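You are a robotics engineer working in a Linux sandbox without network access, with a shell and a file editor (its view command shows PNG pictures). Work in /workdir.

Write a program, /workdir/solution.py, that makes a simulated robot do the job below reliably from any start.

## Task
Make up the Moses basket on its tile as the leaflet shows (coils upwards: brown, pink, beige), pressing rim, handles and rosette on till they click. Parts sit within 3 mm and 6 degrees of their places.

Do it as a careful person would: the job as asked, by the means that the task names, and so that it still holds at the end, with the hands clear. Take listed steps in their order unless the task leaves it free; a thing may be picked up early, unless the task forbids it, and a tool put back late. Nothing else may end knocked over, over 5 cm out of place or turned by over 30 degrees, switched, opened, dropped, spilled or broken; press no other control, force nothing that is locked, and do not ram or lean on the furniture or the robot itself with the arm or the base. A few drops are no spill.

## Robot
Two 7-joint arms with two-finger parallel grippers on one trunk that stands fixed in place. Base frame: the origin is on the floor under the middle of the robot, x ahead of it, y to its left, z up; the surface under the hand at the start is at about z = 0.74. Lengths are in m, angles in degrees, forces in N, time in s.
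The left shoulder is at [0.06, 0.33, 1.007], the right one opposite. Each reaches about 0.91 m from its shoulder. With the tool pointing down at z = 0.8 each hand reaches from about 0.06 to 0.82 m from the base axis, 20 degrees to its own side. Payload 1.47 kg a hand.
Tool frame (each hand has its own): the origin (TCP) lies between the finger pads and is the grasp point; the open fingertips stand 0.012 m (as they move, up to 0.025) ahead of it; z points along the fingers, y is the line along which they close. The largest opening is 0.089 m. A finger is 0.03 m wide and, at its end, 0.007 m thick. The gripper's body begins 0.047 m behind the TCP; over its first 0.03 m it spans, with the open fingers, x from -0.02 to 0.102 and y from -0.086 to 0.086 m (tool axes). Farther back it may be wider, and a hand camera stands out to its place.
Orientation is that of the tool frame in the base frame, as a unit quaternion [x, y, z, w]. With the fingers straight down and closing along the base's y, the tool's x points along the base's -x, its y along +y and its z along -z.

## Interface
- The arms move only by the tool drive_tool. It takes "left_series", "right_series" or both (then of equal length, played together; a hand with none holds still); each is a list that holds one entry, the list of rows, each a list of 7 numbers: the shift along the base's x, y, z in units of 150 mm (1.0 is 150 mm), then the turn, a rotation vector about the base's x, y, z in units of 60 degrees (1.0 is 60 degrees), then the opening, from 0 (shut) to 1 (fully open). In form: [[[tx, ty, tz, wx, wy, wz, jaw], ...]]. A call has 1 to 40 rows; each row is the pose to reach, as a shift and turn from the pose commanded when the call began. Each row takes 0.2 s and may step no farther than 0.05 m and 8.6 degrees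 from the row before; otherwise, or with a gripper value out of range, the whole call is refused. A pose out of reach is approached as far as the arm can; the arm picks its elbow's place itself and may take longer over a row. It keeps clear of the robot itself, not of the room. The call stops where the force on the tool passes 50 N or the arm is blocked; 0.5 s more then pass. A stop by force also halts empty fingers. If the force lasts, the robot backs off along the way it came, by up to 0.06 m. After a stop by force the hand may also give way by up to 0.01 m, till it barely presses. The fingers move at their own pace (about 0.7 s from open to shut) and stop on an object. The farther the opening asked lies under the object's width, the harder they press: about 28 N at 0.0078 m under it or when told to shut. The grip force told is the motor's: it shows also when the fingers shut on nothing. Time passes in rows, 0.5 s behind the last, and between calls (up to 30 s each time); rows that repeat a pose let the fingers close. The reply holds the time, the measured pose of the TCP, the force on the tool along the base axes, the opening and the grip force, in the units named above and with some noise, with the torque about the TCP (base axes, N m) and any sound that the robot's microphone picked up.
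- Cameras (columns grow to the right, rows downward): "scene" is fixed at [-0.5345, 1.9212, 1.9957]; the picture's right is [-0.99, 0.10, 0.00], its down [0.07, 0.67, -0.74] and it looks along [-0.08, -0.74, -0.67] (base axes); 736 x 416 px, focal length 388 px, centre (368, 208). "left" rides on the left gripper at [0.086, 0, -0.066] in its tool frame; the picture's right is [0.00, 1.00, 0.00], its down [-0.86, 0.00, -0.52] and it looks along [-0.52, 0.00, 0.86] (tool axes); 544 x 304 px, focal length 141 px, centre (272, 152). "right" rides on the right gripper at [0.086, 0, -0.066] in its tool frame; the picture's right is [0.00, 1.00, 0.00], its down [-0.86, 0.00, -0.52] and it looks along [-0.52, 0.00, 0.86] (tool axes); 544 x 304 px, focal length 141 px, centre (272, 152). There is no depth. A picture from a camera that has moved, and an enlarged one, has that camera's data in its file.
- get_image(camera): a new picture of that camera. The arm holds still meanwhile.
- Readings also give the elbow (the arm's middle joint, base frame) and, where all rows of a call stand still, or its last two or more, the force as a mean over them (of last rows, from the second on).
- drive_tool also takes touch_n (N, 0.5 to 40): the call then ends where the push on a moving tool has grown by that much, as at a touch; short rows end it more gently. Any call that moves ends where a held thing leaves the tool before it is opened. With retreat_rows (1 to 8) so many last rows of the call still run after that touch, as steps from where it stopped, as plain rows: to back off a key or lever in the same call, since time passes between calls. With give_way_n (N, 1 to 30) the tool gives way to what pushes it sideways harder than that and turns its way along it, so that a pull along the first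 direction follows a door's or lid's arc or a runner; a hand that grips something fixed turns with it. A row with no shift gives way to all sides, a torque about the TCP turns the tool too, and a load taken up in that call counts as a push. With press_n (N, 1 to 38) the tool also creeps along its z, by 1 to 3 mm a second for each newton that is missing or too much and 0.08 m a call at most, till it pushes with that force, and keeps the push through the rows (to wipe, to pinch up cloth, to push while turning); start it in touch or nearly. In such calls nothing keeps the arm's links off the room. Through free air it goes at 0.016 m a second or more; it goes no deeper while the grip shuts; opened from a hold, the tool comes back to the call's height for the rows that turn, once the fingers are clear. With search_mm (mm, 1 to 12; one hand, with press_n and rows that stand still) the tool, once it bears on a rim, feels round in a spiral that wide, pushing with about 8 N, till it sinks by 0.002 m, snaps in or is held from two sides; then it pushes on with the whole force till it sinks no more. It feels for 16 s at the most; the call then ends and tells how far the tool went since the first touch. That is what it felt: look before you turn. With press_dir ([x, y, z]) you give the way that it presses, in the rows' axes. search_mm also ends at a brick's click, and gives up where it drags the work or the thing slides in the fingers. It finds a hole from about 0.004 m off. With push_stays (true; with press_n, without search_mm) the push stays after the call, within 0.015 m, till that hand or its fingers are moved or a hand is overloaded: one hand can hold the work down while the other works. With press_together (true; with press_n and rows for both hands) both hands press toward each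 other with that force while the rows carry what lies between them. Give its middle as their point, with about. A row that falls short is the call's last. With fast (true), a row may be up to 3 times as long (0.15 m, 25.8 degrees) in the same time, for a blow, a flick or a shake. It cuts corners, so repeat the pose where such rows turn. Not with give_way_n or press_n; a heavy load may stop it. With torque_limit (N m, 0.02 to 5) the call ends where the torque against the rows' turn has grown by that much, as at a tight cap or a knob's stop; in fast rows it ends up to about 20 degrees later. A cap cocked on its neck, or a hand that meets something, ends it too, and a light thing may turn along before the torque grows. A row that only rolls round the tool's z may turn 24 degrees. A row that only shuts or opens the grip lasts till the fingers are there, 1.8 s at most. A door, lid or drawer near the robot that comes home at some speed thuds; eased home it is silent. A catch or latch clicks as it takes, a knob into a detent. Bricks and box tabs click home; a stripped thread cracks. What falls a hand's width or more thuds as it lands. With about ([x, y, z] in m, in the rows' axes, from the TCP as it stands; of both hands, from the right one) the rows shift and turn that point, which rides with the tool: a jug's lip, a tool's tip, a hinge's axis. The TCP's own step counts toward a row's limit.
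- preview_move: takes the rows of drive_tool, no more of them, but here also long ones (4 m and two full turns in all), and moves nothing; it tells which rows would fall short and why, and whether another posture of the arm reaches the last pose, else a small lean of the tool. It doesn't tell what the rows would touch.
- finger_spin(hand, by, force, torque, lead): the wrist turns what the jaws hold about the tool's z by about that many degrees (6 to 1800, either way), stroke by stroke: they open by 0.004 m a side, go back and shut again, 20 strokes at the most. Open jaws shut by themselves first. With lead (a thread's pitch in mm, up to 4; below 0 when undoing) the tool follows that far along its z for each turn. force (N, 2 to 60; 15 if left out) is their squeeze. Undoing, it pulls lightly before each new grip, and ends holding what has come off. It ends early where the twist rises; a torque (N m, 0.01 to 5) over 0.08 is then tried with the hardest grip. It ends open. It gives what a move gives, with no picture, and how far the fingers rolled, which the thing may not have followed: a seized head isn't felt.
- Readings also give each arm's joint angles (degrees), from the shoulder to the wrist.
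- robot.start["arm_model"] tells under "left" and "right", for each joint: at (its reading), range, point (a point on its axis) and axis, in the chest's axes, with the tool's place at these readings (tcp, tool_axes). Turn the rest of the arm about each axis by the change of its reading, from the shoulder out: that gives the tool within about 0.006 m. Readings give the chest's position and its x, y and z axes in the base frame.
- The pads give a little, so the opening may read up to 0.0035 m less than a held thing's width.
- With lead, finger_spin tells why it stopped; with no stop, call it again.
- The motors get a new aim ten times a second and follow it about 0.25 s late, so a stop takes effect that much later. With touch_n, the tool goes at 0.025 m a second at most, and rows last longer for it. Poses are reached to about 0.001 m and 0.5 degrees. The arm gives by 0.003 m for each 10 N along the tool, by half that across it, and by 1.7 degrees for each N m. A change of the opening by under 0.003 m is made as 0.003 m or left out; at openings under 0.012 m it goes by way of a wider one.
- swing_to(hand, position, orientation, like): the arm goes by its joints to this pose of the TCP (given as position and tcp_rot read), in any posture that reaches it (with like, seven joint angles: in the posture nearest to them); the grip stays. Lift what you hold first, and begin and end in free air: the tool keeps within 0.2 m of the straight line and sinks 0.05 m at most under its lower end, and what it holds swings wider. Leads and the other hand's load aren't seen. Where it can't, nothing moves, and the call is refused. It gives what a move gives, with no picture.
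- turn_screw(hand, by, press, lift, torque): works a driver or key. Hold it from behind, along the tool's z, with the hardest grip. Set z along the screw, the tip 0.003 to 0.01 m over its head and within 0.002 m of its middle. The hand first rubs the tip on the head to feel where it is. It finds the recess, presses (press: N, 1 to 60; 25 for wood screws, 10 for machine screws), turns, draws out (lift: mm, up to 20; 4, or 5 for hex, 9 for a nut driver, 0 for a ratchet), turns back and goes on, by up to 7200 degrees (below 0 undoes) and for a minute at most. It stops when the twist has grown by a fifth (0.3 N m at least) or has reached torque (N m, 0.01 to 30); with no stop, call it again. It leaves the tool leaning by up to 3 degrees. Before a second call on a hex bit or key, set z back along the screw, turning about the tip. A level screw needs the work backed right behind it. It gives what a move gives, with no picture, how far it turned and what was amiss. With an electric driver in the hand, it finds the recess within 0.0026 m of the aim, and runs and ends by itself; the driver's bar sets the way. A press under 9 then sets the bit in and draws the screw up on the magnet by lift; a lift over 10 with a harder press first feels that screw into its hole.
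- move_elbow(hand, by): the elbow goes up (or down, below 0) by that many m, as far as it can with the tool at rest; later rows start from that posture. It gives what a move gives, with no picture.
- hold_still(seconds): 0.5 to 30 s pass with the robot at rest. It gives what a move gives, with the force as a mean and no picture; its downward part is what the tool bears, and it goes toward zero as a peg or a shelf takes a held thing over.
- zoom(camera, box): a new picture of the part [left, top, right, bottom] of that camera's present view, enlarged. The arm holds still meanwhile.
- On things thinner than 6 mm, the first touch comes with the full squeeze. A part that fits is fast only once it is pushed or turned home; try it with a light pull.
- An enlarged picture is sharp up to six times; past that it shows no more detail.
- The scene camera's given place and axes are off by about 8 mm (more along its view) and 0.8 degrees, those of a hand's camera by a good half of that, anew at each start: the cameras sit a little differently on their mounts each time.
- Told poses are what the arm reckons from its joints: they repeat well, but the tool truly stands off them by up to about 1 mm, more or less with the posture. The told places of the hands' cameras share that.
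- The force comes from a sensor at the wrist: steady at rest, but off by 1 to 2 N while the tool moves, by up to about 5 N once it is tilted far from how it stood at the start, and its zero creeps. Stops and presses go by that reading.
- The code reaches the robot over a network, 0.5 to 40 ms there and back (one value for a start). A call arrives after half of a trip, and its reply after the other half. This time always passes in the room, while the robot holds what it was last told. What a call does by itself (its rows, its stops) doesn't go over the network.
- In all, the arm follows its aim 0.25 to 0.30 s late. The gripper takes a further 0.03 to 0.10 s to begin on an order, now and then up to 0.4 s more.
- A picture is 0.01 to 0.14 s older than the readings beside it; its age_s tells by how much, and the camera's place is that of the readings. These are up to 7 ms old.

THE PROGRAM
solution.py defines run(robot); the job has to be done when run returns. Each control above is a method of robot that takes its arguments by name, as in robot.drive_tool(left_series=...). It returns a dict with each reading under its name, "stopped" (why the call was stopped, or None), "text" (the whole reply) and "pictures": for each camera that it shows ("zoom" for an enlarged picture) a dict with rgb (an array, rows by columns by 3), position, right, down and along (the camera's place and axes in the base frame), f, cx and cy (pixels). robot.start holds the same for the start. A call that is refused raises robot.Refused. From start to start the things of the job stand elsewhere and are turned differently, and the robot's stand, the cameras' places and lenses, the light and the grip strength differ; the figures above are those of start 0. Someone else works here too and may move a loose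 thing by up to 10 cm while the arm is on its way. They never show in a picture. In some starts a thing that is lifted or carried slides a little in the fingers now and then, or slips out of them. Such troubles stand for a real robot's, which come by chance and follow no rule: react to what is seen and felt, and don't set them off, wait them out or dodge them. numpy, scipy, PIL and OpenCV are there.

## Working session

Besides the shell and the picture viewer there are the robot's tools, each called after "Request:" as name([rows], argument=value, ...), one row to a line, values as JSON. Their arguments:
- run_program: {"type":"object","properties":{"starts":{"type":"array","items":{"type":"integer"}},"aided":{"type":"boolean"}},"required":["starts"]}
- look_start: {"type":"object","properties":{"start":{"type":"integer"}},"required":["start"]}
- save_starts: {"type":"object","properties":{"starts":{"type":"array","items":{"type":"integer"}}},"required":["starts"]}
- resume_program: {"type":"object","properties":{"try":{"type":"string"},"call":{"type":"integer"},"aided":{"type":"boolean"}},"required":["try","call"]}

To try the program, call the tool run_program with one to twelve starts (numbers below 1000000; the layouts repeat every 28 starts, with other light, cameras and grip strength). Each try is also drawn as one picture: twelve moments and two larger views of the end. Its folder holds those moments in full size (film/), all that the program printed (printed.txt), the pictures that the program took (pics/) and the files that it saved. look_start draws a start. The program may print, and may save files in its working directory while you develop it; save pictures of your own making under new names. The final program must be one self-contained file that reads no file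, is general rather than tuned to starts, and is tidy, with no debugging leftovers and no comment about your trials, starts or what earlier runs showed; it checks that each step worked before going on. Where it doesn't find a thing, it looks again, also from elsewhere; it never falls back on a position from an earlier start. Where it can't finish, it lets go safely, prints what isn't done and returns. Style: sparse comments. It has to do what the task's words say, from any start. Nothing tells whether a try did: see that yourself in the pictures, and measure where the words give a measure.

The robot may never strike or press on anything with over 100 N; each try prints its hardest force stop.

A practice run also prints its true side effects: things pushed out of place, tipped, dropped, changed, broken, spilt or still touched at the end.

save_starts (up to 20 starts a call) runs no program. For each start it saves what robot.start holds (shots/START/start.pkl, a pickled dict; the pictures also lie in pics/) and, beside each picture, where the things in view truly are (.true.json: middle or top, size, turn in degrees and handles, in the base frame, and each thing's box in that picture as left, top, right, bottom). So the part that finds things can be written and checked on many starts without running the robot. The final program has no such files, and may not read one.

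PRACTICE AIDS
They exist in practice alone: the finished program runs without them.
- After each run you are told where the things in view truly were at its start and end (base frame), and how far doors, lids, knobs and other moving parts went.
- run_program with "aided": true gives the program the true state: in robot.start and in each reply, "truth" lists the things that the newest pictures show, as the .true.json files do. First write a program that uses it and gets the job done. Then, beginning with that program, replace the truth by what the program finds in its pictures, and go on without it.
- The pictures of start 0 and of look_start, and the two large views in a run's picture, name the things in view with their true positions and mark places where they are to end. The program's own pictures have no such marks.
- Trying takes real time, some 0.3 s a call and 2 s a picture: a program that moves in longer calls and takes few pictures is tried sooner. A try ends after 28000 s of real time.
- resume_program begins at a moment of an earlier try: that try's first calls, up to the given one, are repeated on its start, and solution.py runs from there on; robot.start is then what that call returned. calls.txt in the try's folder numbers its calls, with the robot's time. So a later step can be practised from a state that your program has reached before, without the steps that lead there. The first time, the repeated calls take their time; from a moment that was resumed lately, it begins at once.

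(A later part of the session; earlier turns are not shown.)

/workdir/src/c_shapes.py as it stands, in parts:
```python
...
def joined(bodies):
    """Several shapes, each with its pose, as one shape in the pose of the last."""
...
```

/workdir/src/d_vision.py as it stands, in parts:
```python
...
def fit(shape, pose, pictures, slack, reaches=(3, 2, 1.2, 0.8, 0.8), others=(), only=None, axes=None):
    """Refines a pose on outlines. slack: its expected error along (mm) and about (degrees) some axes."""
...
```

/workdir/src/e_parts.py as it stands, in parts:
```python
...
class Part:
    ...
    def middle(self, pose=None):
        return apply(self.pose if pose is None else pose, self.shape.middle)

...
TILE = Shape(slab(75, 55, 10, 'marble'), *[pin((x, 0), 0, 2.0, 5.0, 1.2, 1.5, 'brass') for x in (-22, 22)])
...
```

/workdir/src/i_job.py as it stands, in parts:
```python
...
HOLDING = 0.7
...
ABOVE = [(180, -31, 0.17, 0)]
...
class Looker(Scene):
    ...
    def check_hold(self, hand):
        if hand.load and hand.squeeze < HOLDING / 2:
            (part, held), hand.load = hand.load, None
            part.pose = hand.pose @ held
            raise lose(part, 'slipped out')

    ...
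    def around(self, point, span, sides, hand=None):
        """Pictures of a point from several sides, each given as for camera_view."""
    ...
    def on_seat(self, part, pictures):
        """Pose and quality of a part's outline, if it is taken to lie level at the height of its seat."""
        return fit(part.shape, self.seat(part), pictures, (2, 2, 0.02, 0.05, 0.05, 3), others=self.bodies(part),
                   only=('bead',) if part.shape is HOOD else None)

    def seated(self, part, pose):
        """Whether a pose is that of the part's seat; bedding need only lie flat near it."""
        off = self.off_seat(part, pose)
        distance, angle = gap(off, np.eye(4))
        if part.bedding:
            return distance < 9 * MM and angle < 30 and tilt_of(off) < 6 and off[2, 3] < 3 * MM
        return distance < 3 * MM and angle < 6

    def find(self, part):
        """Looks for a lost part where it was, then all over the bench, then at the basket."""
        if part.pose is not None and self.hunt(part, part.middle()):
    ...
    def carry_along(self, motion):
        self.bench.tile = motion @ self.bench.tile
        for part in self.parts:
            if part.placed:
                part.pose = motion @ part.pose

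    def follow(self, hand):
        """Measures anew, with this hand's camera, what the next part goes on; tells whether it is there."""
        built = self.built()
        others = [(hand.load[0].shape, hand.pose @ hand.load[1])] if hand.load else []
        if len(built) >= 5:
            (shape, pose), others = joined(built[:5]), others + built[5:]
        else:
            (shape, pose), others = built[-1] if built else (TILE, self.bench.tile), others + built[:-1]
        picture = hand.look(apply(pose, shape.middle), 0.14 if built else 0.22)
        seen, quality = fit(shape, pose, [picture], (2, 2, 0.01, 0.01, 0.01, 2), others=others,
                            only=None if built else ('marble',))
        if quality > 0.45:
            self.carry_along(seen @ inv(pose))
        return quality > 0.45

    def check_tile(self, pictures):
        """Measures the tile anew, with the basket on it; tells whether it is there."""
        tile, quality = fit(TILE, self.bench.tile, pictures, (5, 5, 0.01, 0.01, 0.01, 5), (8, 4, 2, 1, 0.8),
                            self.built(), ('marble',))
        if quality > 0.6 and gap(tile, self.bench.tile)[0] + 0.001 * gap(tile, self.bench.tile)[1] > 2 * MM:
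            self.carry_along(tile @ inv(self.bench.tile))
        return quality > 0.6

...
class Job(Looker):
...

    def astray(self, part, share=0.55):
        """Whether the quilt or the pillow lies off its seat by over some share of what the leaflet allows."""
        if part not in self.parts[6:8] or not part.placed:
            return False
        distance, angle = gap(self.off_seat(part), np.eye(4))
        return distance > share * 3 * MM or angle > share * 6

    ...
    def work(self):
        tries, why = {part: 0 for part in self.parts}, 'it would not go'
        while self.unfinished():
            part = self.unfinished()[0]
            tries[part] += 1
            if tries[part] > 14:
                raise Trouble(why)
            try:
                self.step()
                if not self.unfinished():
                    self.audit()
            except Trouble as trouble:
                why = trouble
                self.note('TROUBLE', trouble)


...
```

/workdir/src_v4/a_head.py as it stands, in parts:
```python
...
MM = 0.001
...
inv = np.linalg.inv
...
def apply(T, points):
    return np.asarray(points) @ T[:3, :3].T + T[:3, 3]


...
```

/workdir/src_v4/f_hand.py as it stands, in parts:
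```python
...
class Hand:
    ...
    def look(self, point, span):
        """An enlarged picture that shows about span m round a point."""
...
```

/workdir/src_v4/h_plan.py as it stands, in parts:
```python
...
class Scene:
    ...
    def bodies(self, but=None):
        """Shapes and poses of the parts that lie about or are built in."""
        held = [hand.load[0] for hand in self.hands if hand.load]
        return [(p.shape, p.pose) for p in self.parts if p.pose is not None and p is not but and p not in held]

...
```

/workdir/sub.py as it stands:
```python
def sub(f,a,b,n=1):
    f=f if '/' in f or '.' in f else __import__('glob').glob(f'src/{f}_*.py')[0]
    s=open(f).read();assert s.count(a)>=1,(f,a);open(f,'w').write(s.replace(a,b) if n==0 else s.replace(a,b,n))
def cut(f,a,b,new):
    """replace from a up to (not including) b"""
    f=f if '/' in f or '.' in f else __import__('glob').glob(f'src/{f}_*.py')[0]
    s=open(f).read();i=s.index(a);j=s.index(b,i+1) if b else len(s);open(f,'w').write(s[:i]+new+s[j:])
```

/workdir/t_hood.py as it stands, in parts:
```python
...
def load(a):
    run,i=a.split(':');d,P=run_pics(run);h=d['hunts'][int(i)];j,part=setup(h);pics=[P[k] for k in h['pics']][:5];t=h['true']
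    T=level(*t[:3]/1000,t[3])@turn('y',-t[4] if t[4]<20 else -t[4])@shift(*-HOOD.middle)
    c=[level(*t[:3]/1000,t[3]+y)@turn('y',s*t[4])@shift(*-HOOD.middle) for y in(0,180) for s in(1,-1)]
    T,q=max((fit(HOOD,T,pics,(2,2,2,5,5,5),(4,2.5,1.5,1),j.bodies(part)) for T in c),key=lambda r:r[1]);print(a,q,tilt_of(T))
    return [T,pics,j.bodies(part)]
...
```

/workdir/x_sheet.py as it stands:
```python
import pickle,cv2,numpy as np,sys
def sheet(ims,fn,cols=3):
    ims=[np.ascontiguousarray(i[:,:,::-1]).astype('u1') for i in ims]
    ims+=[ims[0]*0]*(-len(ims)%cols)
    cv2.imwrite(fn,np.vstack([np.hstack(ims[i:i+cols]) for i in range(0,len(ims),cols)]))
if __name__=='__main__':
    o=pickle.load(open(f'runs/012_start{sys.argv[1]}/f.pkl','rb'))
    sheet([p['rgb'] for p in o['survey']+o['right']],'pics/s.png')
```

```bash
cd /workdir && cat src/e_parts.py; cat sub.py mkr.py
```

```text
# ---------------------------------------------------------------- the kit, as on the leaflet

class Part:
    """seat: its place on the tile (x points to the foot end); period: the turn that leaves it alike;
    lying: how it lies when loose; entry: how far above its seat it meets the pins or the lining."""

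    def __init__(self, name, shape, colour, seat, period=180, lying=np.eye(4), click=False):
        self.name, self.shape, self.colour, self.period, self.click = name, shape, colour, period, click
        self.seat = shift(*np.array(seat) * MM) @ (lying if shape is HOOD else np.eye(4))
        self.lying = lying
        self.bedding = name in ('mattress', 'quilt', 'pillow')
        self.coil = name.endswith('coil')
        guide = 5.0 if shape is LINING else LINING_TOP if seat[2] < RIM_TOP else PIN_TOP
        self.entry = (guide - seat[2]) * MM - click * PROUD
        pins = [at for at in RIM_PINS if np.hypot(*(np.subtract(at, seat[:2]) * (1, shape is not HOOD))) < 11]
        self.pins = Shape(*[pin(at, 7.2) for at in pins]) if seat[2] == RIM_TOP else None
        self.pose, self.lost, self.placed, self.clicked = None, True, False, False

    def alike(self, pose):
        return [pose @ turn('z', yaw) for yaw in range(0, 360, self.period)]

    def nearest(self, pose, to):
        return min(self.alike(pose), key=lambda T: gap(T, to)[1])

    def middle(self, pose=None):
        return apply(self.pose if pose is None else pose, self.shape.middle)

    def askew(self, pose):
        """By how many degrees a pose is tipped from the way the part lies."""
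        return min(tilt_of(T @ inv(self.lying)) for T in self.alike(pose)[:2])


LINING_TOP, RIM_TOP, PIN_TOP = 39.5, 39.6, 45.6
PROUD = 1.3 * MM
RIM_PINS = [(x, side * y) for x, y in ((-27.0, 23.4), (-10.0, 26.05), (10.0, 26.05)) for side in (1, -1)]
RIM_PINS.append((49.3, 0.0))

TILE = Shape(slab(75, 55, 10, 'marble'), *[pin((x, 0), 0, 2.0, 5.0, 1.2, 1.5, 'brass') for x in (-22, 22)])
BOARD = Shape(slab(390, 160, 9, 'green'), *[pin((x, -110), 0) for x in (-300, -280, 280, 300)])
LINING = Shape(oval([(0, 0, 0), (46.4, 24.3, 0), (47.4, 25.3, 1), (47.4, 25.3, 4.5), (46.4, 24.3, 5.5),
                     (44, 22, 5.5), (44, 22, 21), (44, 22, 37), (42.6, 20.6, 39.3), (41.2, 19.2, 39.3),
                     (41, 19, 21), (41, 19, 5), (0, 0, 5)], 'brown', 2.4))
RIM = Shape(ring(53.07, 29.66, 44.8, 22.8, 7.2, 2.4, 0.3, 'brown'), *[pin(at, 7.2) for at in RIM_PINS])
HOOD = Shape(bead((0, 23.4)), bead((0, -23.4)), canopy(24.1, 7.8, 24.8, 24.5, 0.95, -17.7))
HANDLE = Shape(bead((10, 0)), bead((-10, 0)), arch(9.85, 9.0, 14.63, 25.78, 1.79))
ROSETTE = Shape(turned([(0, 0), (4.7, 0), (6.1, 1.7), (6.1, 7.5), (6.5, 8.5), (6.5, 9.5), (4, 11), (0, 11.5)], 'blue'))


def coil(a, b, colour):
    return Shape(ring(a, b, 44.8, 22.8, 8.1, 2.4, 0.3, colour))


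def kit():
    return [
        Part('lining', LINING, 'brown', (0, 0, 0)),
        Part('brown coil', coil(48.87, 26.81, 'brown'), 'brown', (0, 0, 4.9)),
        Part('pink coil', coil(50.2, 27.72, 'pink'), 'pink', (0, 0, 13.9)),
        Part('beige coil', coil(51.36, 28.53, 'beige'), 'beige', (0, 0, 22.9)),
        Part('rim', RIM, 'brown', (0, 0, 32.4), 360, click=True),
        Part('mattress', Shape(cushion(40, 18, 18.6, 2.44, 2.2, 'white')), 'white', (0, 0, 5)),
        Part('quilt', Shape(cushion(22.85, 16.38, 8.7, 3.68, 2, 'gingham')), 'gingham', (9.3, 0, 23.6)),
        Part('pillow', Shape(cushion(7.92, 12.3, 10, 3.9, 2.5, 'white')), 'white', (-27.0, 0, 23.6)),
        Part('hood', HOOD, 'ribbed', (-27.4, 0, RIM_TOP), 360, turn('y', -4.3)),
        Part('first handle', HANDLE, 'twine', (0, 26.05, RIM_TOP), 180, turn('x', 98), True),
        Part('second handle', HANDLE, 'twine', (0, -26.05, RIM_TOP), 180, turn('x', 98), True),
        Part('rosette', ROSETTE, 'blue', (49.1, 0, RIM_TOP), 30, click=True)]


class Bench:
    """The table, the board and the tile that the parts lie on."""

    def __init__(self, board, tile=None):
        self.board, self.tile = board, tile
        self.table = board[2, 3] + BOARD.low[2]

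    def slabs(self):
        return [(shape, pose) for shape, pose in ((BOARD, self.board), (TILE, self.tile)) if pose is not None]

    def height(self, points, grow=0.0):
        z = np.full(points.shape[:-1], self.table)
        for shape, pose in self.slabs():
            z[(np.abs(apply(inv(pose), points)[..., :2]) < shape.high[:2] + grow).all(-1)] = pose[2, 3]
        return z

    def edges(self, grow):
        """Points along the upper edges of the board and the tile."""
        s = np.linspace(0, 1, 200)[:, None, None]
        rounds = [apply(pose, shape.points[2:16:4] + grow * np.sign(shape.points[2:16:4]))
                  for shape, pose in self.slabs()]
        return np.vstack([(c + s * (np.roll(c, 1, 0) - c)).reshape(-1, 3) for c in rounds])

    def sunk(self, part, pose):
        points = apply(pose, part.shape.points)
        return (self.height(points, -3 * MM) - points[:, 2]).max()

    def pins(self):
        return np.vstack([apply(pose, shape.points[16:]) for shape, pose in self.slabs()])

    def before_leaflet(self, points):
        """How far points are in front of the leaflet, which leans back behind the board."""
        local = apply(inv(self.board), points)
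        return BOARD.high[1] + 0.012 + 0.6 * np.maximum(local[..., 2], 0) - local[..., 1]

    def holds(self, xy):
        """Which places are on or near the board, where parts may lie."""
        local = apply(inv(self.board), np.c_[xy, np.zeros(len(xy))])
        return (np.abs(local[:, 0]) < BOARD.high[0] + 0.15) & (np.abs(local[:, 1] + 0.12) < BOARD.high[1] + 0.12)

    def rest(self, part, xy, yaw, lying=None):
        """How a part lies with its middle there: flat, or leaning on an edge."""
        T = turn('z', yaw) @ (part.lying if lying is None else lying) @ shift(*-part.shape.middle)
        points, at = apply(T, part.shape.points[::1 + len(part.shape.points) // 300]), np.r_[xy, 0.0]
        leans = np.eye(3)[None]
        if np.ptp(self.height(points + at)) > 0:
            ways = np.radians(yaw_of(self.board) + np.arange(0, 360, 22.5))
            axes = np.c_[np.cos(ways), np.sin(ways), 0 * ways]
            leans = Rotation.from_rotvec(np.outer(np.radians(np.arange(0, 42, 2.0)), axes).reshape(-1, 3)).as_matrix()
        points = points @ leans.transpose(0, 2, 1) + at
        heights = (self.height(points) - points[..., 2]).max(1)
        best = np.argmin(heights)
        pose = shift(*xy, heights[best])
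        pose[:3, :3] = leans[best]
        return pose @ T

    def settle(self, part, pose):
        """The pose nearest to this one in which the part lies flat, or None if it could not lie flat there."""
        pose = min(part.alike(pose), key=lambda T: tilt_of(T @ inv(part.lying)))
        flat = self.rest(part, part.middle(pose)[:2], yaw_of(pose @ inv(part.lying)))
        distance, angle = gap(flat @ shift(*part.shape.middle), pose @ shift(*part.shape.middle))
        return flat if tilt_of(flat @ inv(part.lying)) < 0.1 and distance < 0.004 and angle < 10 else None


# ---------------------------------------------------------------- finding parts by colour and silhouette

UNSEEN = (0.25, 0.4)
WARM, PINK = {'brown', 'beige', 'wood', 'bead'}, {'pink', 'gingham'}
LOOKS_LIKE = dict(brown=WARM, beige=WARM, twine=WARM, pink=PINK, gingham=PINK, ribbed=WARM | PINK)


def ramp(values, low, high):
    return np.clip((values - low) / (high - low), 0, 1)


def evidence(picture, colour):
    """How much each pixel looks like a colour, and how little like the ground round such a part."""
    shade = tone(cv2.GaussianBlur(picture.rgb, (0, 0), 1.0), 1.0) - picture.cast
    light, red, blue = np.moveaxis(shade, -1, 0)
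    pink = ramp(red + 0.55 * blue, 0.07, 0.15)
    green = ramp(-red, 0.02, 0.11)
    warmth = red - blue + 0.3 * (np.log(140) - light)
    warm = ramp(warmth, 0.22, 0.38) * (1 - pink) * (1 - green)
    like = {'green': green * ramp(-blue, 0.03, 0.09),
            'blue': ramp(blue - red, 0.04, 0.14) * ramp(blue, -0.08, -0.02),
            'pink': ramp(red + 0.55 * blue, 0.1, 0.3),
            'gingham': pink,
            'ribbed': np.minimum(pink + 0.8 * warm, 1),
            'white': (1 - green) * (1 - pink) * (1 - ramp(warmth, 0.3, 0.45)),
            'beige': warm * (1 - 0.5 * ramp(warmth, 0.6, 0.8)),
            'brown': warm * ramp(warmth, 0.25, 0.6),
            'twine': warm}[colour]
    both = np.stack([like, 1 - green if colour == 'white' else like], -1)
    return np.where(picture.finger_mask()[..., None], UNSEEN, both).astype(np.float32)


def tinted(picture, part, bench):
    """For a white part: the picture with the tile and the table painted green, but for what stands out on them.

    The mattress stands out by its stripes, the pillow by being lighter than what is round it.
    """
    if part.colour != 'white' or not part.bedding:
        return picture
    if part.name in picture.tints:
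        return picture.tints[part.name]
    eye = picture.camera[:3, 3]
    pixels = np.moveaxis(np.indices(picture.size[::-1])[::-1], 0, -1)
    rays = np.dstack([(pixels - picture.centre) / picture.f, np.ones(pixels.shape[:2])]) @ picture.camera[:3, :3].T
    off_board = False
    for _, slab_ in bench.slabs():
        ranges = (eye[2] - slab_[2, 3]) / np.maximum(-rays[..., 2:], 0.1)
        off_board |= np.abs(bench.height(eye + ranges * rays) - bench.board[2, 3]) > MM
    scale = picture.f * MM / np.median(ranges)
    pale = evidence(picture, 'white')[..., 0]
    core = cv2.erode((pale > 0.8).astype(np.float32), np.ones((3, 3)))
    light = tone(cv2.GaussianBlur(picture.rgb, (0, 0), 0.5 * scale), 1.0)[..., 0]

    def mean(values, mm):
        return cv2.GaussianBlur(values * core, (0, 0), mm * scale) / (cv2.GaussianBlur(core, (0, 0), mm * scale) + 1e-3)

    if part.name == 'pillow':
        cue = ramp(mean(light, 1.0) - mean(light, 10), 0.03, 0.1)
        cue = cv2.dilate(cue, cv2.getStructuringElement(cv2.MORPH_ELLIPSE, (2 * int(scale + 0.5) + 1,) * 2))
    else:
        cue = ramp(np.sqrt(mean((light - mean(light, 1.7)) ** 2, 2.2)), 0.04, 0.06)
    share = (off_board * pale * (1 - cue))[..., None]
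    green = np.exp(np.log(100) + np.array([-0.19 + picture.cast[1], 0, -0.17 + picture.cast[2]])) - 8
    painted = picture.tints[part.name] = copy.copy(picture)
    painted.rgb = (picture.rgb * (1 - share) + green * share).astype(np.float32)
    return painted


def on_plane(picture, points, z):
    """Where the rays to some points meet a level plane."""
    eye = picture.camera[:3, 3]
    return eye[:2] + (points[:, :2] - eye[:2]) * (eye[2] - z) / (eye[2] - points[:, 2:])


def plan_view(picture, image, centre, half, z, cell):
    """Evidence as maps of a level plane, indexed [x, y], and the place of their first cell."""
    x, y = (c + cell * np.arange(-int(h / cell), int(h / cell) + 1) for c, h in zip(centre, half))
    uv = picture.project(np.stack(np.broadcast_arrays(x[:, None], y[None], z), -1))
    maps = np.where(picture.inside(uv)[..., None], picture.sample(uv, image), UNSEEN)
    return maps.astype(np.float32), np.array([x[0], y[0]])


def stencil(xy, cell):
    """Weights for a silhouette and, negative, for a band round it, and the place of their first cell."""
    corner = xy.min(0) - 6 * cell
    cells = np.round((xy - corner) / cell).astype(int)
    inside = np.zeros(cells.max(0) + 7, np.uint8)
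    inside[cells[:, 0], cells[:, 1]] = 1
    away = cv2.distanceTransform(1 - inside, cv2.DIST_L2, 3) * cell
    band = (away > 1.1 * MM) & (away < 5 * MM)
    return np.stack([inside / inside.sum(), band / -band.sum()], -1).astype(np.float32), corner


def spot(part, picture, bench, count=3):
    """The likeliest poses of a part in a picture, as (score, pose), best first."""
    image, shape = evidence(tinted(picture, part, bench), part.colour), part.shape
    z = bench.board[2, 3] + np.ptp(apply(part.lying, shape.points)[:, 2]) / 2
    low, high = picture.ground(z)
    cell = (2 if shape.radius > 0.03 else 1.5) * MM
    maps, corner = plan_view(picture, image, (low + high) / 2, (high - low) / 2 + shape.radius + 0.015, z, cell)
    yaws = np.arange(0, {HANDLE: 360, RIM: 180, ROSETTE: 1}.get(shape, part.period), 15)
    best = np.zeros(maps.shape[:2], np.float32)
    for yaw in yaws:
        weights, start = stencil(apply(turn('z', yaw) @ part.lying, shape.cloud - shape.middle)[:, :2], cell)
        scores = cv2.matchTemplate(maps, weights, cv2.TM_CCORR)
        i, j = np.round(-start / cell).astype(int)
        window = best[i:i + scores.shape[0], j:j + scores.shape[1]]
        np.maximum(window, scores, out=window)
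    peaks = np.argwhere((best == ndimage.maximum_filter(best, int(0.8 * shape.radius / cell))) & (best > 0.2))
    peaks = corner + cell * peaks[np.argsort(-best[peaks[:, 0], peaks[:, 1]])]
    found = []
    for xy in peaks[bench.holds(peaks)][:count]:
        maps, first = plan_view(picture, image, xy, (shape.radius + 0.07,) * 2, z, MM)

        def slide(xy, yaw, reach):
            weights, start = stencil(on_plane(picture, apply(bench.rest(part, xy, yaw), shape.cloud), z), MM)
            low = np.round((start - first) / MM).astype(int) - reach
            high = low + weights.shape[:2] + 2 * reach
            if min(low) < 0 or (high > maps.shape[:2]).any():
                return 0.0, xy, yaw
            scores = cv2.matchTemplate(maps[low[0]:high[0], low[1]:high[1]], weights, cv2.TM_CCORR)
            _, score, _, at = cv2.minMaxLoc(scores)
            return score, xy + first + (low + at[::-1]) * MM - start, yaw

        score, at, yaw = max((slide(xy, yaw, 14) for yaw in yaws), key=lambda r: r[0])
        for step in (6, 2):
            score, at, yaw = max((slide(at, yaw + d, 5) for d in (0, -step, step)), key=lambda r: r[0])
        found.append((score, bench.rest(part, at, yaw)))
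    return sorted(found, key=lambda r: -r[0])


def rim_way(rim, pictures):
    """The rim's pose, or that turned about, by which has light where the pins at its two ends should be."""
    def light(pose):
        tips = apply(pose, [(x * MM, y * MM, 0.0117) for x, y in RIM_PINS if abs(x) > 20])
        return sum(np.log(p.sample(p.project(tips)[None], cv2.blur(p.rgb, (3, 3))) + 8).sum() for p in pictures)

    return max((rim, rim @ turn('z', 180)), key=light)


def footprint(shape, pose):
    return cv2.convexHull((apply(pose, shape.points)[:, :2] / MM).astype(np.float32))


def overlap(one, two):
    return cv2.intersectConvexConvex(one, two)[0] > 0.25 * min(cv2.contourArea(one), cv2.contourArea(two))


def sort_out(parts, pictures, bench, taken):
    """Gives each part the pose that explains the pictures best, no two on the same spot."""
    seen, choices = {}, [(0.0, [], list(taken))]
    for part in parts:
        if part.shape not in seen:
            found = sorted((r for p in pictures for r in spot(part, p, bench)), key=lambda r: -r[0])
            seen[part.shape] = [(score, T, footprint(part.shape, T)) for score, T in found[:10] if score > 0.3]
        grown = [(total, poses + [None], spots) for total, poses, spots in choices]
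        grown += [(total + score, poses + [T], spots + [area])
                  for total, poses, spots in choices for score, T, area in seen[part.shape]
                  if not any(overlap(area, other) for other in spots)]
        choices = sorted(grown, key=lambda c: -c[0])[:150]
    return choices[0][1]


def known_scene(picture, bodies):
    """Which of some bodies each pixel shows (-1: none), and about how far away."""
    to_camera = inv(picture.camera)
    faces = [apply(to_camera @ pose, shape.points)[shape.quads] for shape, pose in bodies] + [np.ones((1, 4, 3))]
    owner = np.repeat(np.r_[:len(bodies), -1], [len(f) for f in faces])
    faces = np.vstack(faces)
    depths = faces[:, :, 2].mean(1)
    ids = paint(picture.size, picture.pixels(faces[:-1]), depths[:-1], np.arange(len(faces) - 1))
    return owner[ids], depths[ids].astype(np.float32)


def traces(part, picture, bodies, points):
    """How much a picture speaks for (up to 1) or against (down to -1) a part being at some points."""
    like = evidence(picture, part.colour)[..., 0]
    owner, depth = known_scene(picture, bodies)
    votes = 2 * like - 1
    twins = [i for i, (shape, _) in enumerate(bodies) if set(shape.colours) & LOOKS_LIKE.get(part.colour, set())]
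    mask = cv2.dilate(np.isin(owner, twins).astype(np.uint8), np.ones((7, 7), np.uint8)) > 0
    votes[mask] = np.minimum(votes[mask], 0)
    votes[picture.finger_mask() > 0] = 0
    local = apply(inv(picture.camera), points)
    uv = picture.pixels(local)
    votes, depth = np.moveaxis(picture.sample(uv, np.stack([votes, depth], -1)), -1, 0)
    return votes * (picture.inside(uv) & (local[..., 2] < depth + 0.004))


def guesses(part, pictures, bench, bodies, near, count=6):
    """Poses of a part, however it may have fallen, that best suit its colour in several pictures."""
    cell, shape, rng = 2 * MM, part.shape, np.random.default_rng(0)
    half = 0.09 + shape.radius
    corner = np.r_[near[:2] - half, bench.table - cell]
    size = np.array([int(2 * half / cell)] * 2 + [55])
    grid = corner + cell * np.indices(size, np.float32).reshape(3, -1, size[2]).transpose(1, 2, 0)
    volume = np.mean([traces(part, tinted(p, part, bench), bodies, grid) for p in pictures], 0)
    volume[grid[..., 2] < bench.height(grid[:, :1]) - MM] = -1
    volume = volume.reshape(size)
    points = shape.cloud[rng.choice(len(shape.cloud), 90, replace=False)] - shape.middle
    seeds = np.argwhere(volume > 0.5 * volume.max())
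    if volume.max() < 0.2:
        return []

    def scores(turns, middles):
        cells = np.round((points @ turns.as_matrix().transpose(0, 2, 1) + middles[:, None] - corner) / cell)
        return volume[tuple(np.clip(cells.astype(int), 0, size - 1).transpose(2, 0, 1))].mean(1)

    def tumbled(n, spread):
        return Rotation.from_rotvec(rng.normal(size=(n, 3)) * spread)

    n = 60000
    turns = (tumbled(n, rng.choice([0.05, 0.3, 2.0], (n, 1))) * tumbled(n, (0, 0, 9))
             * Rotation.from_matrix(part.lying[:3, :3]))
    middles = corner + cell * rng.choice(seeds, n) - turns.apply(rng.choice(points, n))
    best = np.argsort(-scores(turns, middles))[:150]
    turns, middles = turns[best], middles[best]
    for step in 5 * MM * 0.85 ** np.arange(12):
        parents = np.repeat(np.arange(150), 30)
        own = np.tile(np.arange(30) > 0, 150)[:, None] * step
        turns = tumbled(len(parents), own / shape.radius) * turns[parents]
        middles = middles[parents] + rng.normal(size=(len(parents), 3)) * own * 0.6
        marks = scores(turns, middles).reshape(150, 30)
        best = 30 * np.arange(150) + marks.argmax(1)
        turns, middles, marks = turns[best], middles[best], marks.max(1)
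    found = []
    for i in np.argsort(-marks):
        pose = twist(np.r_[middles[i], turns[i].as_rotvec()])
        if (part.bedding or part.coil) and pose[2, 2] < 0:
            pose = pose @ turn('x', 180)
        pose = pose @ shift(*-shape.middle)
        distinct = (gap(part.nearest(pose, T), T) for T in found)
        if marks[i] > 0 and all(distance > 0.005 or angle > 20 for distance, angle in distinct):
            found.append(pose)
    return found[:count]


def find_board(pictures, z):
    """The pose of the green board, its y axis pointing away from the robot."""
    cell, green = 3 * MM, 0.0
    for picture in pictures:
        maps, corner = plan_view(picture, evidence(picture, 'green'), (0.6, 0.0), (0.4, 0.8), z, cell)
        green = np.maximum(green, maps[..., 0])
    labels, count = ndimage.label(ndimage.binary_opening(green > 0.6, iterations=2))
    if count:
        cells = np.argwhere(labels == 1 + np.argmax(np.bincount(labels.ravel())[1:]))
        centre, size, angle = cv2.minAreaRect(cells.astype(np.float32))
        if np.allclose(np.sort(size)[::-1] * cell, 2 * BOARD.high[:2], atol=0.04):
            return level(*(corner + cell * np.array(centre)), z, wrap(angle + 90 * (size[0] > size[1]), 180) - 90)
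    return None


def calibrate(pictures, tile, z_slack):
    """Finds how a camera sits on its mount, and the tile's pose, from views of the tile."""
    slack = np.r_[[6 * MM] * 3, np.radians([0.7] * 3), 0.02, 0.02, z_slack, np.radians([0.03, 0.03, 5])]

    def place(v):
        for picture in pictures:
            picture.camera = picture.told @ twist(v[:6] * slack[:6])
        return tile @ twist(v[6:] * slack[6:])

    v, quality = np.zeros(12), 0.0
    for reach in (14, 8, 4, 2, 1.2, 0.8, 0.8):
        only = ('marble', 'brass') if reach < 3 else ('marble',)
        matches = [match(TILE, place(v), p, reach * MM, only=only) for p in pictures]
        v, quality = adjust(v, place, [m for m in matches if m], reach, 2.0)
    return twist(v[:6] * slack[:6]), place(v), quality


def sub(f,a,b,n=1):
    f=f if '/' in f or '.' in f else __import__('glob').glob(f'src/{f}_*.py')[0]
    s=open(f).read();assert s.count(a)>=1,(f,a);open(f,'w').write(s.replace(a,b) if n==0 else s.replace(a,b,n))
def cut(f,a,b,new):
    """replace from a up to (not including) b"""
    f=f if '/' in f or '.' in f else __import__('glob').glob(f'src/{f}_*.py')[0]
    s=open(f).read();i=s.index(a);j=s.index(b,i+1) if b else len(s);open(f,'w').write(s[:i]+new+s[j:])
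"""python mkr.py TRY CALL [number of parts] [experiment file]: solution.py that resumes from a checkpoint"""
import sys,glob,pickle,base64,os
os.system('./mk.sh')
d=pickle.load(open(glob.glob('runs/'+(sys.argv[1].replace('_','_start') if '_' in sys.argv[1] else sys.argv[1]+'*')+'/dbg.pkl')[0],'rb'));c=int(sys.argv[2])
with open('solution.py','a') as f:
    f.write('\nRESUME=(%d,%r,%d)\n'%(c,base64.b64encode(d['checks'][c]),int(sys.argv[3]) if len(sys.argv)>3 else 99))
    if len(sys.argv)>4:f.write(open(sys.argv[4]).read())
```

```bash
cd /workdir && cat t_reg2.py t_bed.py x_run.py t_push.py t_hunt.py; cat src/b_kin.py | head -70
```

```text
from x_run import *
import sys
K={p.name:p for p in kit()}
for run in sys.argv[1:]:
    d,P=run_pics(run);F=d['fits'];o=[]
    for k in sorted(F):
        r=F[k]
        if r['who']=='on_seat' and r['name'] in('mattress','quilt','pillow') and len(r['pics'])==2:
            pt=K[r['name']];t=d['pics'][r['pics'][1]]['truth'];t={x['name']:x for x in(t['things'] if isinstance(t,dict) else t)}
            if N[pt.name] not in t:continue
            base=r['pose']@inv(pt.seat);built=[(p.shape,base@p.seat) for p in kit()[:5]];more=[(p.shape,base@p.seat) for p in kit()[5:[q.name for q in kit()].index(pt.name)]]
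            ps=[copy.copy(P[n]) for n in r['pics']];sh,po=joined(built)
            for p in ps:
                seen,q=fit(sh,po,[p],(2,2,.01,.01,.01,2),others=more);p.camera=po@inv(seen)@p.camera
            T,q=fit(pt.shape,r['pose'],ps[1:],(2,2,.02,.05,.05,3),others=built+more)
            q2=fit(pt.shape,T,ps,(.3,.3,.02,.05,.05,.5),others=built+more)[1]
            Fr,b=fit(pt.shape,T,ps,(3,3,5,8,8,4),(5,3,2,1.2,.8),built+more);m=shift(*pt.shape.middle);D=inv(T@m)@Fr@m
            o.append('%s q%.2f/%.2f/%.2f z%.1f t%.0f [%.0f t%d]'%(pt.name[0],q,q2,b,D[2,3]*1000,tilt_of(D),(t[N[pt.name]]['centre'][2]-.759-pt.middle(pt.seat)[2])*1000,t[N[pt.name]]['tilt']))
    print(run,'; '.join(o))
import sys,re,glob,numpy as np
np.set_printoptions(precision=1,suppress=True,linewidth=200)
for name in('mattress','quilt','pillow'):
    rows=[]
    for b in sys.argv[1:]:
        for f in sorted(glob.glob('runs/%s_start*/log.txt'%b)):
            L=[l for l in open(f) if 'NOTE seated '+name in l and '| true' in l]
            for i,l in enumerate(L):
                a=[np.array(x.split(),float) for x in re.findall(r'\[([^\]]*)\]',l)]
                q=float(l.split(']')[2].split()[0]);y,t=map(int,re.search(r'y(-?\d+) t(-?\d+)',l).groups())
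                if t<3:rows.append((f.split('/')[1].replace('_start','_'),i,*a[0][:2],a[1][2],*a[2][:2],y,q))
    A=np.array([r[2:] for r in rows]);first=np.array([r[1]==0 for r in rows])
    print(name,len(A),'true first mean',A[first,3:6].mean(0),'sd',A[first,3:6].std(0),'| vision-true mean',(A[:,:3]-A[:,3:6]).mean(0),'sd',(A[:,:3]-A[:,3:6]).std(0))
    for r,a in zip(rows,A):
        if np.abs(a[:2]-a[3:5]).max()>1.5 or abs(a[2]-a[5])>2.5:print('   ',r[0],r[1],'vision',a[:3],'true',a[3:6],'q %.2f'%a[6])
from x_lib import *
import json
def run_pics(run):
    """pictures of a run with the camera data that the program used"""
    d=glob.glob('runs/'+(run.replace('_','_start') if '_' in run else run+'*'))[0];dbg=pickle.load(open(d+'/dbg.pkl','rb'))
    fs=sorted(glob.glob(d+'/pics/*zoom.png'),key=lambda f:int(f.split('/')[-1].split('_')[0]));ks=sorted(dbg['pics'])
    out={}
    for f,k in zip(fs[-len(ks):],ks):
        out[k]=load_pic(dict(dbg['pics'][k],rgb=cv2.imread(f)[:,:,::-1]))
    return dbg,out
def overlay(items,p,scale=1.5):
    im=cv2.resize(p.rgb[:,:,::-1].astype('u1'),None,fx=scale,fy=scale,interpolation=cv2.INTER_CUBIC)
    for i,(sh,T) in enumerate(items):
        m=match(sh,T,p,1*MM,items[:i]+items[i+1:])
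        if m:
            for u in p.project(apply(T,m['points'])):cv2.circle(im,tuple(np.round((u+.5)*scale-.5).astype(int).tolist()),0,(0,255,255),-1)
    return im
def grid(ims,cols=2,fn='pics/t.png'):
    ims=list(ims);ims+=[ims[0]*0]*(-len(ims)%cols)
    cv2.imwrite(fn,np.vstack([np.hstack(ims[i:i+cols]) for i in range(0,len(ims),cols)]))
from t_plan import *
for s in map(int,sys.argv[1:]):
    sc=scene(s)
    for p in sc.parts:
        if p.pose is not None:
            for k in range(3):
                if sc.plan(p) is not None:break
                w=sc.plan_push(p);print(s,p.name,(p.middle()*1000).round(),'yaw %.0f'%yaw_of(p.pose),'push',w and (w[0].side,(w[2][:2,3]*1000).round()),flush=True)
                if not w:break
                p.pose=sc.bench.rest(p,p.middle(w[2]@p.pose)[:2],yaw_of(p.pose@inv(p.lying)))
        p.pose=sc.seat(p);p.placed=True
"""offline re-run of the saved hunts: python t_hunt.py RUN..."""
from x_run import *
exec(''.join(open(f).read() for f in sorted(glob.glob('/workdir/src/[f-i]*.py'))))
def setup(h):
    j=Looker.__new__(Looker);Scene.__init__(j,[]);j.bench=Bench(*h['bench']);K={p.name:p for p in j.parts}
    for n,T in h['others']:K[n].pose=T;K[n].placed=n in h['placed']
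    return j,K[h['part']]
if __name__=='__main__':
  for run in sys.argv[1:]:
    d,P=run_pics(run.split(':')[0])
    for i,h in enumerate(d['hunts'] or []):
        if ':' in run and str(i) not in run.split(':')[1].split(','):continue
        j,part=setup(h);pics=[P[k] for k in h['pics']][:5]
        if len(pics)<2:continue
        near=np.r_[h['near'][:2],min(h['near'][2],j.bench.tile[2,3]+.015)];t=time.time()
        T=j.locate(part,pics,near);tr=h['true']
        print(run,i,part.name,'near',(near*1000).round(),'true',tr,'->',None if T is None else ((part.middle(T)*1000-(0 if tr is None else tr[:3])).round(1),round(yaw_of(T)),round(tilt_of(T)),j.seated(part,T)),'was',h['found'] is not False,'%.0fs'%(time.time()-t),flush=True)
# ---------------------------------------------------------------- kinematics

class Chain:
    """An arm's joints, to tell beforehand which poses it reaches and in which posture."""

    def __init__(self, model, chest):
        self.at = np.radians(model['at'])
        self.low, self.high = np.radians(model['range']).T
        self.points = np.array(model['point']) + chest
        self.axes = np.array(model['axis'])
        self.axes /= np.linalg.norm(self.axes, axis=1)[:, None]
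        self.cross = [np.cross(np.eye(3), a) for a in self.axes]
        self.tool = shift(*(np.array(model['tcp']) + chest))
        self.tool[:3, :3] = Rotation.from_matrix(np.array(model['tool_axes']).T).as_matrix()
        self.shoulder = self.points[0]
        self.sense = np.sign(self.axes[0, 2])
        self.roll_sense = np.sign(self.axes[6] @ self.tool[:3, 2])

    def forward(self, q):
        T = np.eye(4)
        points, axes = np.empty((7, 3)), np.empty((7, 3))
        for i, d in enumerate(q - self.at):
            points[i] = T[:3, :3] @ self.points[i] + T[:3, 3]
            axes[i] = T[:3, :3] @ self.axes[i]
            K, step = self.cross[i], np.eye(4)
            step[:3, :3] += np.sin(d) * K + (1 - np.cos(d)) * K @ K
            step[:3, 3] = self.points[i] - step[:3, :3] @ self.points[i]
            T = T @ step
        return T @ self.tool, points, axes

    def solve(self, target, margin=10.0):
        """The elbow-up posture for a pose, or None if it has no room to spare there."""
        out = target[:3, 3] - 0.25 * target[:3, 2] - self.shoulder
        if np.linalg.norm(out) > 0.76:
            return None
        q = np.radians([0.0, 10.0, 0.0, 100.0, 0.0, 70.0, 0.0])
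        q[0] = self.sense * np.arctan2(out[1], out[0])
        rest = inv(self.forward(q)[0]) @ target
        q[6] = self.roll_sense * np.arctan2(rest[1, 0] - rest[0, 1], rest[0, 0] + rest[1, 1])
        free = [0, 1, 3, 4, 5, 6]
        for _ in range(40):
            T, points, axes = self.forward(q)
            error = np.r_[target[:3, 3] - T[:3, 3], 0.3 * rotvec(target @ inv(T))]
            if np.linalg.norm(error) < 0.5 * MM:
                break
            J = np.vstack([np.cross(axes, T[:3, 3] - points).T, 0.3 * axes.T])[:, free]
            step = np.linalg.solve(J.T @ J + 1e-4 * np.eye(6), J.T @ error)
            q[free] += step * min(1.0, 0.4 / np.abs(step).max())
        else:
            return None
        q = (q + np.pi) % (2 * np.pi) - np.pi
        room = np.degrees(np.minimum(q - self.low, self.high - q)).min()
        if room < margin or np.linalg.norm(points[4] - self.shoulder) > self.stretch:
            return None
        return q

    @property
    def stretch(self):
        upper, fore = self.points[3] - self.points[0], self.points[4] - self.points[3]
        return np.linalg.norm(upper) + np.linalg.norm(fore) - 0.008
```

```bash
cd /workdir && cat t_plan.py x_lib.py truth.py; cat ss.sh st.sh
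```

```text
from x_lib import *
exec(''.join(open(f).read() for f in sorted(glob.glob('/workdir/src/[f-h]*.py'))))
class R: pass
def scene(s):
    r=R();r.start=pickle.load(open(f'shots/{s}/start.pkl','rb'));tr=truth(s);c=tr['small marble tile']['centre']
    sc=Scene([Hand(r,'right'),Hand(r,'left')])
    bx=.085
    sc.bench=Bench(level(c[0]+bx,c[1],.749,-90),level(c[0],c[1],.759,-90));tr=dict(tr)
    for p in sc.parts:
        k=[k for k in tr if k.startswith(N[p.name])]
        if k:
            t=tr.pop(k[0]);p.pose=sc.bench.rest(p,np.array(t['centre'][:2]),t['yaw']);p.tt=t['tilt']
    return sc
if __name__=='__main__':
  for s in map(int,sys.argv[1:]):
    sc=scene(s);out=[];t=time.time()
    for p in sc.parts:
        if p.pose is not None:
            w=sc.plan(p)
            out.append(p.name[:5]+':'+('NONE(%.2f %.2f t%.0f/%d)'%(*p.pose[:2,3],tilt_of(p.pose),p.tt) if w is None else w[0].side[0].upper()+('' if w[3] else '~%d/%.0f'%(w[2].pitch,w[2].width*1000))))
        p.pose=sc.seat(p);p.placed=True
    print(s,' '.join(out),'%.0fs'%(time.time()-t),flush=True)
import glob,pickle,sys,time
exec(''.join(open(f).read() for f in sorted(glob.glob('/workdir/src/[a-i]*.py'))))
np.set_printoptions(precision=2,suppress=True,linewidth=170)
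from truth import truth
from x_sheet import sheet
def load_pic(d):
    p=Picture.__new__(Picture);p.__dict__.update(d);p.rgb=p.rgb.astype(np.float32);return p
def load_pic(d,cast=np.zeros(3)):
    p=Picture.__new__(Picture);p.__dict__.update(d);p.rgb=p.rgb.astype(np.float32)
    p.tints={}
    if 'cast' not in d:p.cast=colour_cast(p.rgb,cast)
    return p
N={'lining':'hessian lining','brown coil':'brown twine coil','pink coil':'pink twine coil','beige coil':'beige twine coil','rim':'pinned rim','mattress':'oval mattress','quilt':'gingham quilt','pillow':'tiny pillow','hood':'gingham hood','first handle':'twine handle','second handle':'twine handle','rosette':'ribbon rosette'}
import json,glob
def truth(s):
    d={}
    for c in ('scene','left','right'):
        for t in json.load(open(f'shots/{s}/pics/000_{c}.true.json'))['things']:
            k=t['name']
            if k=='twine handle':
                k+=' %.3f %.3f'%tuple(t['centre'][:2])
            d[k]=t
    return d
if __name__=='__main__':
    import collections,pickle
    by=collections.defaultdict(list)
    for s in range(28):
        for k,t in truth(s).items(): by[t['name']].append((s,t))
    for n,l in by.items():
        print(n,len(l))
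        for s,t in l: print('  ',s,t['centre'],t['size'] if s==l[0][0] or t['size']!=l[0][1]['size'] else '',t['yaw'],t['tilt'],t['foot_top_z'],{k:v for k,v in t.items() if k not in('name','centre','size','yaw','tilt','foot_top_z','box')} or '')
#!/bin/bash
# ss.sh RUN: steps and notes only
./lq.sh $1 $2 | grep "== step\|NOTE\|HUNT\|TRUE\| plan \|STOP" | grep -v "TRUE \(first\|second\) handle\|NOTE reach" 
#!/bin/bash
# st.sh RUN FROM TO [width]: quiet log between call numbers
./lq.sh $1 $4 | awk -v a=$2 -v b=$3 '{if(match($0,/#[0-9]+/)){n=substr($0,RSTART+1,RLENGTH-1)+0} if(n>=a&&n<=b)print}' | grep -v "TRUE \(first\|second\) handle" 
```

```bash
cd /workdir && python - <<'E'
from sub import *
cut('i','    def follow(self, hand):','    def check_tile','''    def basket(self):
        """What the next part goes on, as a shape and its pose, and the other parts that are built in."""
        built = self.built()
        if len(built) >= 5:
            return *joined(built[:5]), built[5:]
        return *(built[-1] if built else (TILE, self.bench.tile)), built[:-1]

    def drift(self, picture, others=()):
        """How a picture shows the basket moved, or None if it does not show it."""
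        shape, pose, rest = self.basket()
        seen, quality = fit(shape, pose, [picture], (2, 2, 0.01, 0.01, 0.01, 2), others=[*others, *rest],
                            only=('marble',) if shape is TILE else None)
        return seen @ inv(pose) if quality > 0.45 else None

    def follow(self, hand):
        """Measures the basket anew with this hand's camera; tells whether it is there."""
        shape, pose, _ = self.basket()
        picture = hand.look(apply(pose, shape.middle), 0.22 if shape is TILE else 0.14)
        motion = self.drift(picture, [(hand.load[0].shape, hand.pose @ hand.load[1])] if hand.load else [])
        if motion is not None:
            self.carry_along(motion)
        return motion is not None

''')
sub('i','''        if part.bedding:
            pictures += self.around(part.middle(seat), span, ABOVE, hand)
        pose, quality = self.on_seat(part, pictures)
''','''        if part.bedding:
            pictures += self.around(part.middle(seat), span, ABOVE, hand)
            pose, quality = self.in_basket(part, pictures)
        else:
            pose, quality = self.on_seat(part, pictures)
''')
sub('i','''    def seated(self, part, pose):''','''    def in_basket(self, part, pictures):
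        """The same for bedding, measured against the basket in the last picture, which is taken from above."""
        for picture in pictures:
            motion = self.drift(picture)
            if motion is not None:
                picture.camera = inv(motion) @ picture.camera
        pose = self.on_seat(part, pictures[-1:])[0]
        return pose, fit(part.shape, pose, pictures, (0.3, 0.3, 0.02, 0.05, 0.05, 0.5), others=self.bodies(part))[1]

    def seated(self, part, pose):''')
sub('i','if hand.load and hand.squeeze < HOLDING / 2:','if hand.load and (hand.squeeze < HOLDING / 2 or hand.opening < min(2 * MM, hand.grip.width / 2)):')
sub('i','tries[part] > 14','tries[part] > 24')
sub('i','def astray(self, part, share=0.55)','def astray(self, part, share=0.5)')
E
grep -h "op " runs/031_start{0,2,4}/log.txt | awk '{for(i=1;i<=NF;i++) if($i=="op") print $(i+1)}' | awk -F/ '$2>0.7 && $1<5 {print int($1*2)/2}' | sort -n | uniq -c
```

```text
     56 0
    144 3.5
```

```bash
cd /workdir && python t_bed.py 029 031; grep -h VERDICT runs/031_*/log.txt | sed 's/.*; mattre/mattre/' | cut -c1-150
```

```text
mattress 23 true first mean [0.2 0.2 0. ] sd [0.9 0.8 0.6] | vision-true mean [-0.1 -0.4 -0.4] sd [0.4 0.6 0.8]
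quilt 31 true first mean [ 0.  -0.1 -0.3] sd [1.  0.8 0.7] | vision-true mean [-0.2 -0.4  0.2] sd [0.6 0.5 1.3]
    031_15 0 vision [-1.2  0.3  2.4] true [ 1.7  1.  -1. ] q 0.48
    031_16 0 vision [0.6 0.3 4.1] true [0.7 1.  0. ] q 0.52
    031_2 0 vision [-1.7 -1.  -3.5] true [-1.3 -1.   0. ] q 0.62
pillow 26 true first mean [ 0.7 -0.1  0.3] sd [0.8 1.  1.6] | vision-true mean [-0.4 -0.5 -0.4] sd [0.7 0.7 1. ]
    031_18 0 vision [ 0.1 -1.1 -0.1] true [1.7 0.  1. ] q 0.80
    031_4 0 vision [-0.8 -0.2 -0.1] true [1.7 0.  0. ] q 0.48
mattre -2,0,-0 y-2 t0; quilt -1,0,0 y-3 t0; pillow -1,1,0 y-2 t0; hood -0,1,1 y-3 t4; first  0,-0,1 y-2 t0; second -2,0,1 y-2 t0; rosett -1,-2,1 y-0 t
mattre 0,2,-0 y-1 t0; quilt 1,1,0 y-1 t0; pillow 1,1,0 y-1 t0; hood 1,1,1 y-1 t4; first  0,-0,1 y-1 t0; second -1,0,1 y-1 t0; rosett 0,-1,1 y0 t0
mattre 2,1,-0 y0 t0; quilt 2,0,0 y-1 t0; pillow 3,1,0 y-1 t0; hood 2,1,1 y0 t4; first  1,1,1 y1 t0; second 1,1,1 y0 t0; rosett 1,0,1 y-0 t0
mattre 0,1,-0 y3 t0; quilt 1,1,0 y3 t0; pillow 3,-1,0 y6 t0; hood 2,-2,1 y3 t4; first  -1,-0,1 y3 t0; second 2,0,1 y3 t0; rosett 1,2,1 y-0 t0
mattre 0,2,-0 y-1 t0; quilt 2,2,0 y-1 t0; pillow 2,2,1 y-3 t1; hood 1,1,1 y0 t4; first  0,1,1 y1 t0; second -1,1,1 y0 t0; rosett 0,0,1 y0 t0
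mattre 2,0,-0 y0 t0; quilt 2,1,0 y0 t0; pillow 2,0,0 y-1 t0; hood 2,0,1 y0 t4; first  0,-0,1 y0 t0; second 1,0,1 y1 t0; rosett 1,0,1 y-0 t0
mattre -1,1,-0 y2 t0; quilt -2,1,0 y1 t0; pillow -0,-1,0 y2 t0; hood -0,-1,1 y2 t4; first  -2,-0,1 y3 t0; second -0,0,1 y2 t0; rosett -1,2,1 y-0 t0
mattre 2,-2,-0 y0 t0; quilt 1,-2,0 y0 t0; pillow 2,-2,0 y1 t0; hood 2,-1,1 y0 t4; first  0,-1,1 y0 t0; second 1,-1,1 y0 t0; rosett 1,-1,1 y-0 t0
mattre 0,-1,-0 y2 t0; quilt -0,-1,0 y1 t0; pillow -0,0,0 y0 t0; hood 1,-1,1 y0 t4; first  0,-0,1 y2 t0; second 1,0,1 y1 t0; rosett 0,0,1 y0 t0
mattre 2,1,-0 y0 t0; quilt 1,1,0 y0 t0; pillow 3,0,0 y1 t0; hood 2,0,1 y0 t4; first  0,-0,1 y0 t0; second 1,0,1 y1 t0; rosett 0,1,1 y-0 t0
mattre -1,-1,-0 y-1 t0; quilt -1,-1,0 y-1 t0; pillow -0,0,0 y1 t0; hood -0,0,1 y-1 t4; first  0,-0,1 y-2 t0; second -1,0,1 y-1 t0; rosett -1,-1,1 y-0 
mattre 1,1,-0 y1 t0; quilt 1,0,0 y0 t0; pillow 2,1,0 y2 t0; hood 2,0,1 y1 t4; first  0,-0,1 y1 t0; second 1,0,1 y1 t0; rosett 1,1,1 y-0 t0
```

```bash
cd /workdir && ls runs/031_start14 runs/031_start14/film; python -c "
import json;d=json.load(open('shots/0/pics/000_scene.true.json'));print({k:(v if k!='things' else v[:2]) for k,v in d.items()})"
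```

```text
runs/031_start14:
calls.txt
dbg.pkl
film
film.png
log.txt
pics
printed.txt
solution.py

runs/031_start14/film:
00_0s.png
01_48s.png
02_96s.png
03_182s.png
04_288s.png
05_446s.png
06_613s.png
07_809s.png
08_996s.png
09_1230s.png
10_1525s.png
11_1847s.png
{'time_s': 0.0, 'things': [{'name': 'hessian lining', 'centre': [0.446, 0.109, 0.765], 'size': [0.095, 0.051, 0.039], 'yaw': -47.0, 'tilt': 8, 'foot_top_z': [0.738, 0.791], 'box': [153, 160, 167, 175]}, {'name': 'brown twine coil', 'centre': [0.484, -0.508, 0.75], 'size': [0.098, 0.054, 0.009], 'yaw': 140.0, 'tilt': 12, 'foot_top_z': [0.739, 0.76], 'box': [177, 112, 190, 118]}]}
```

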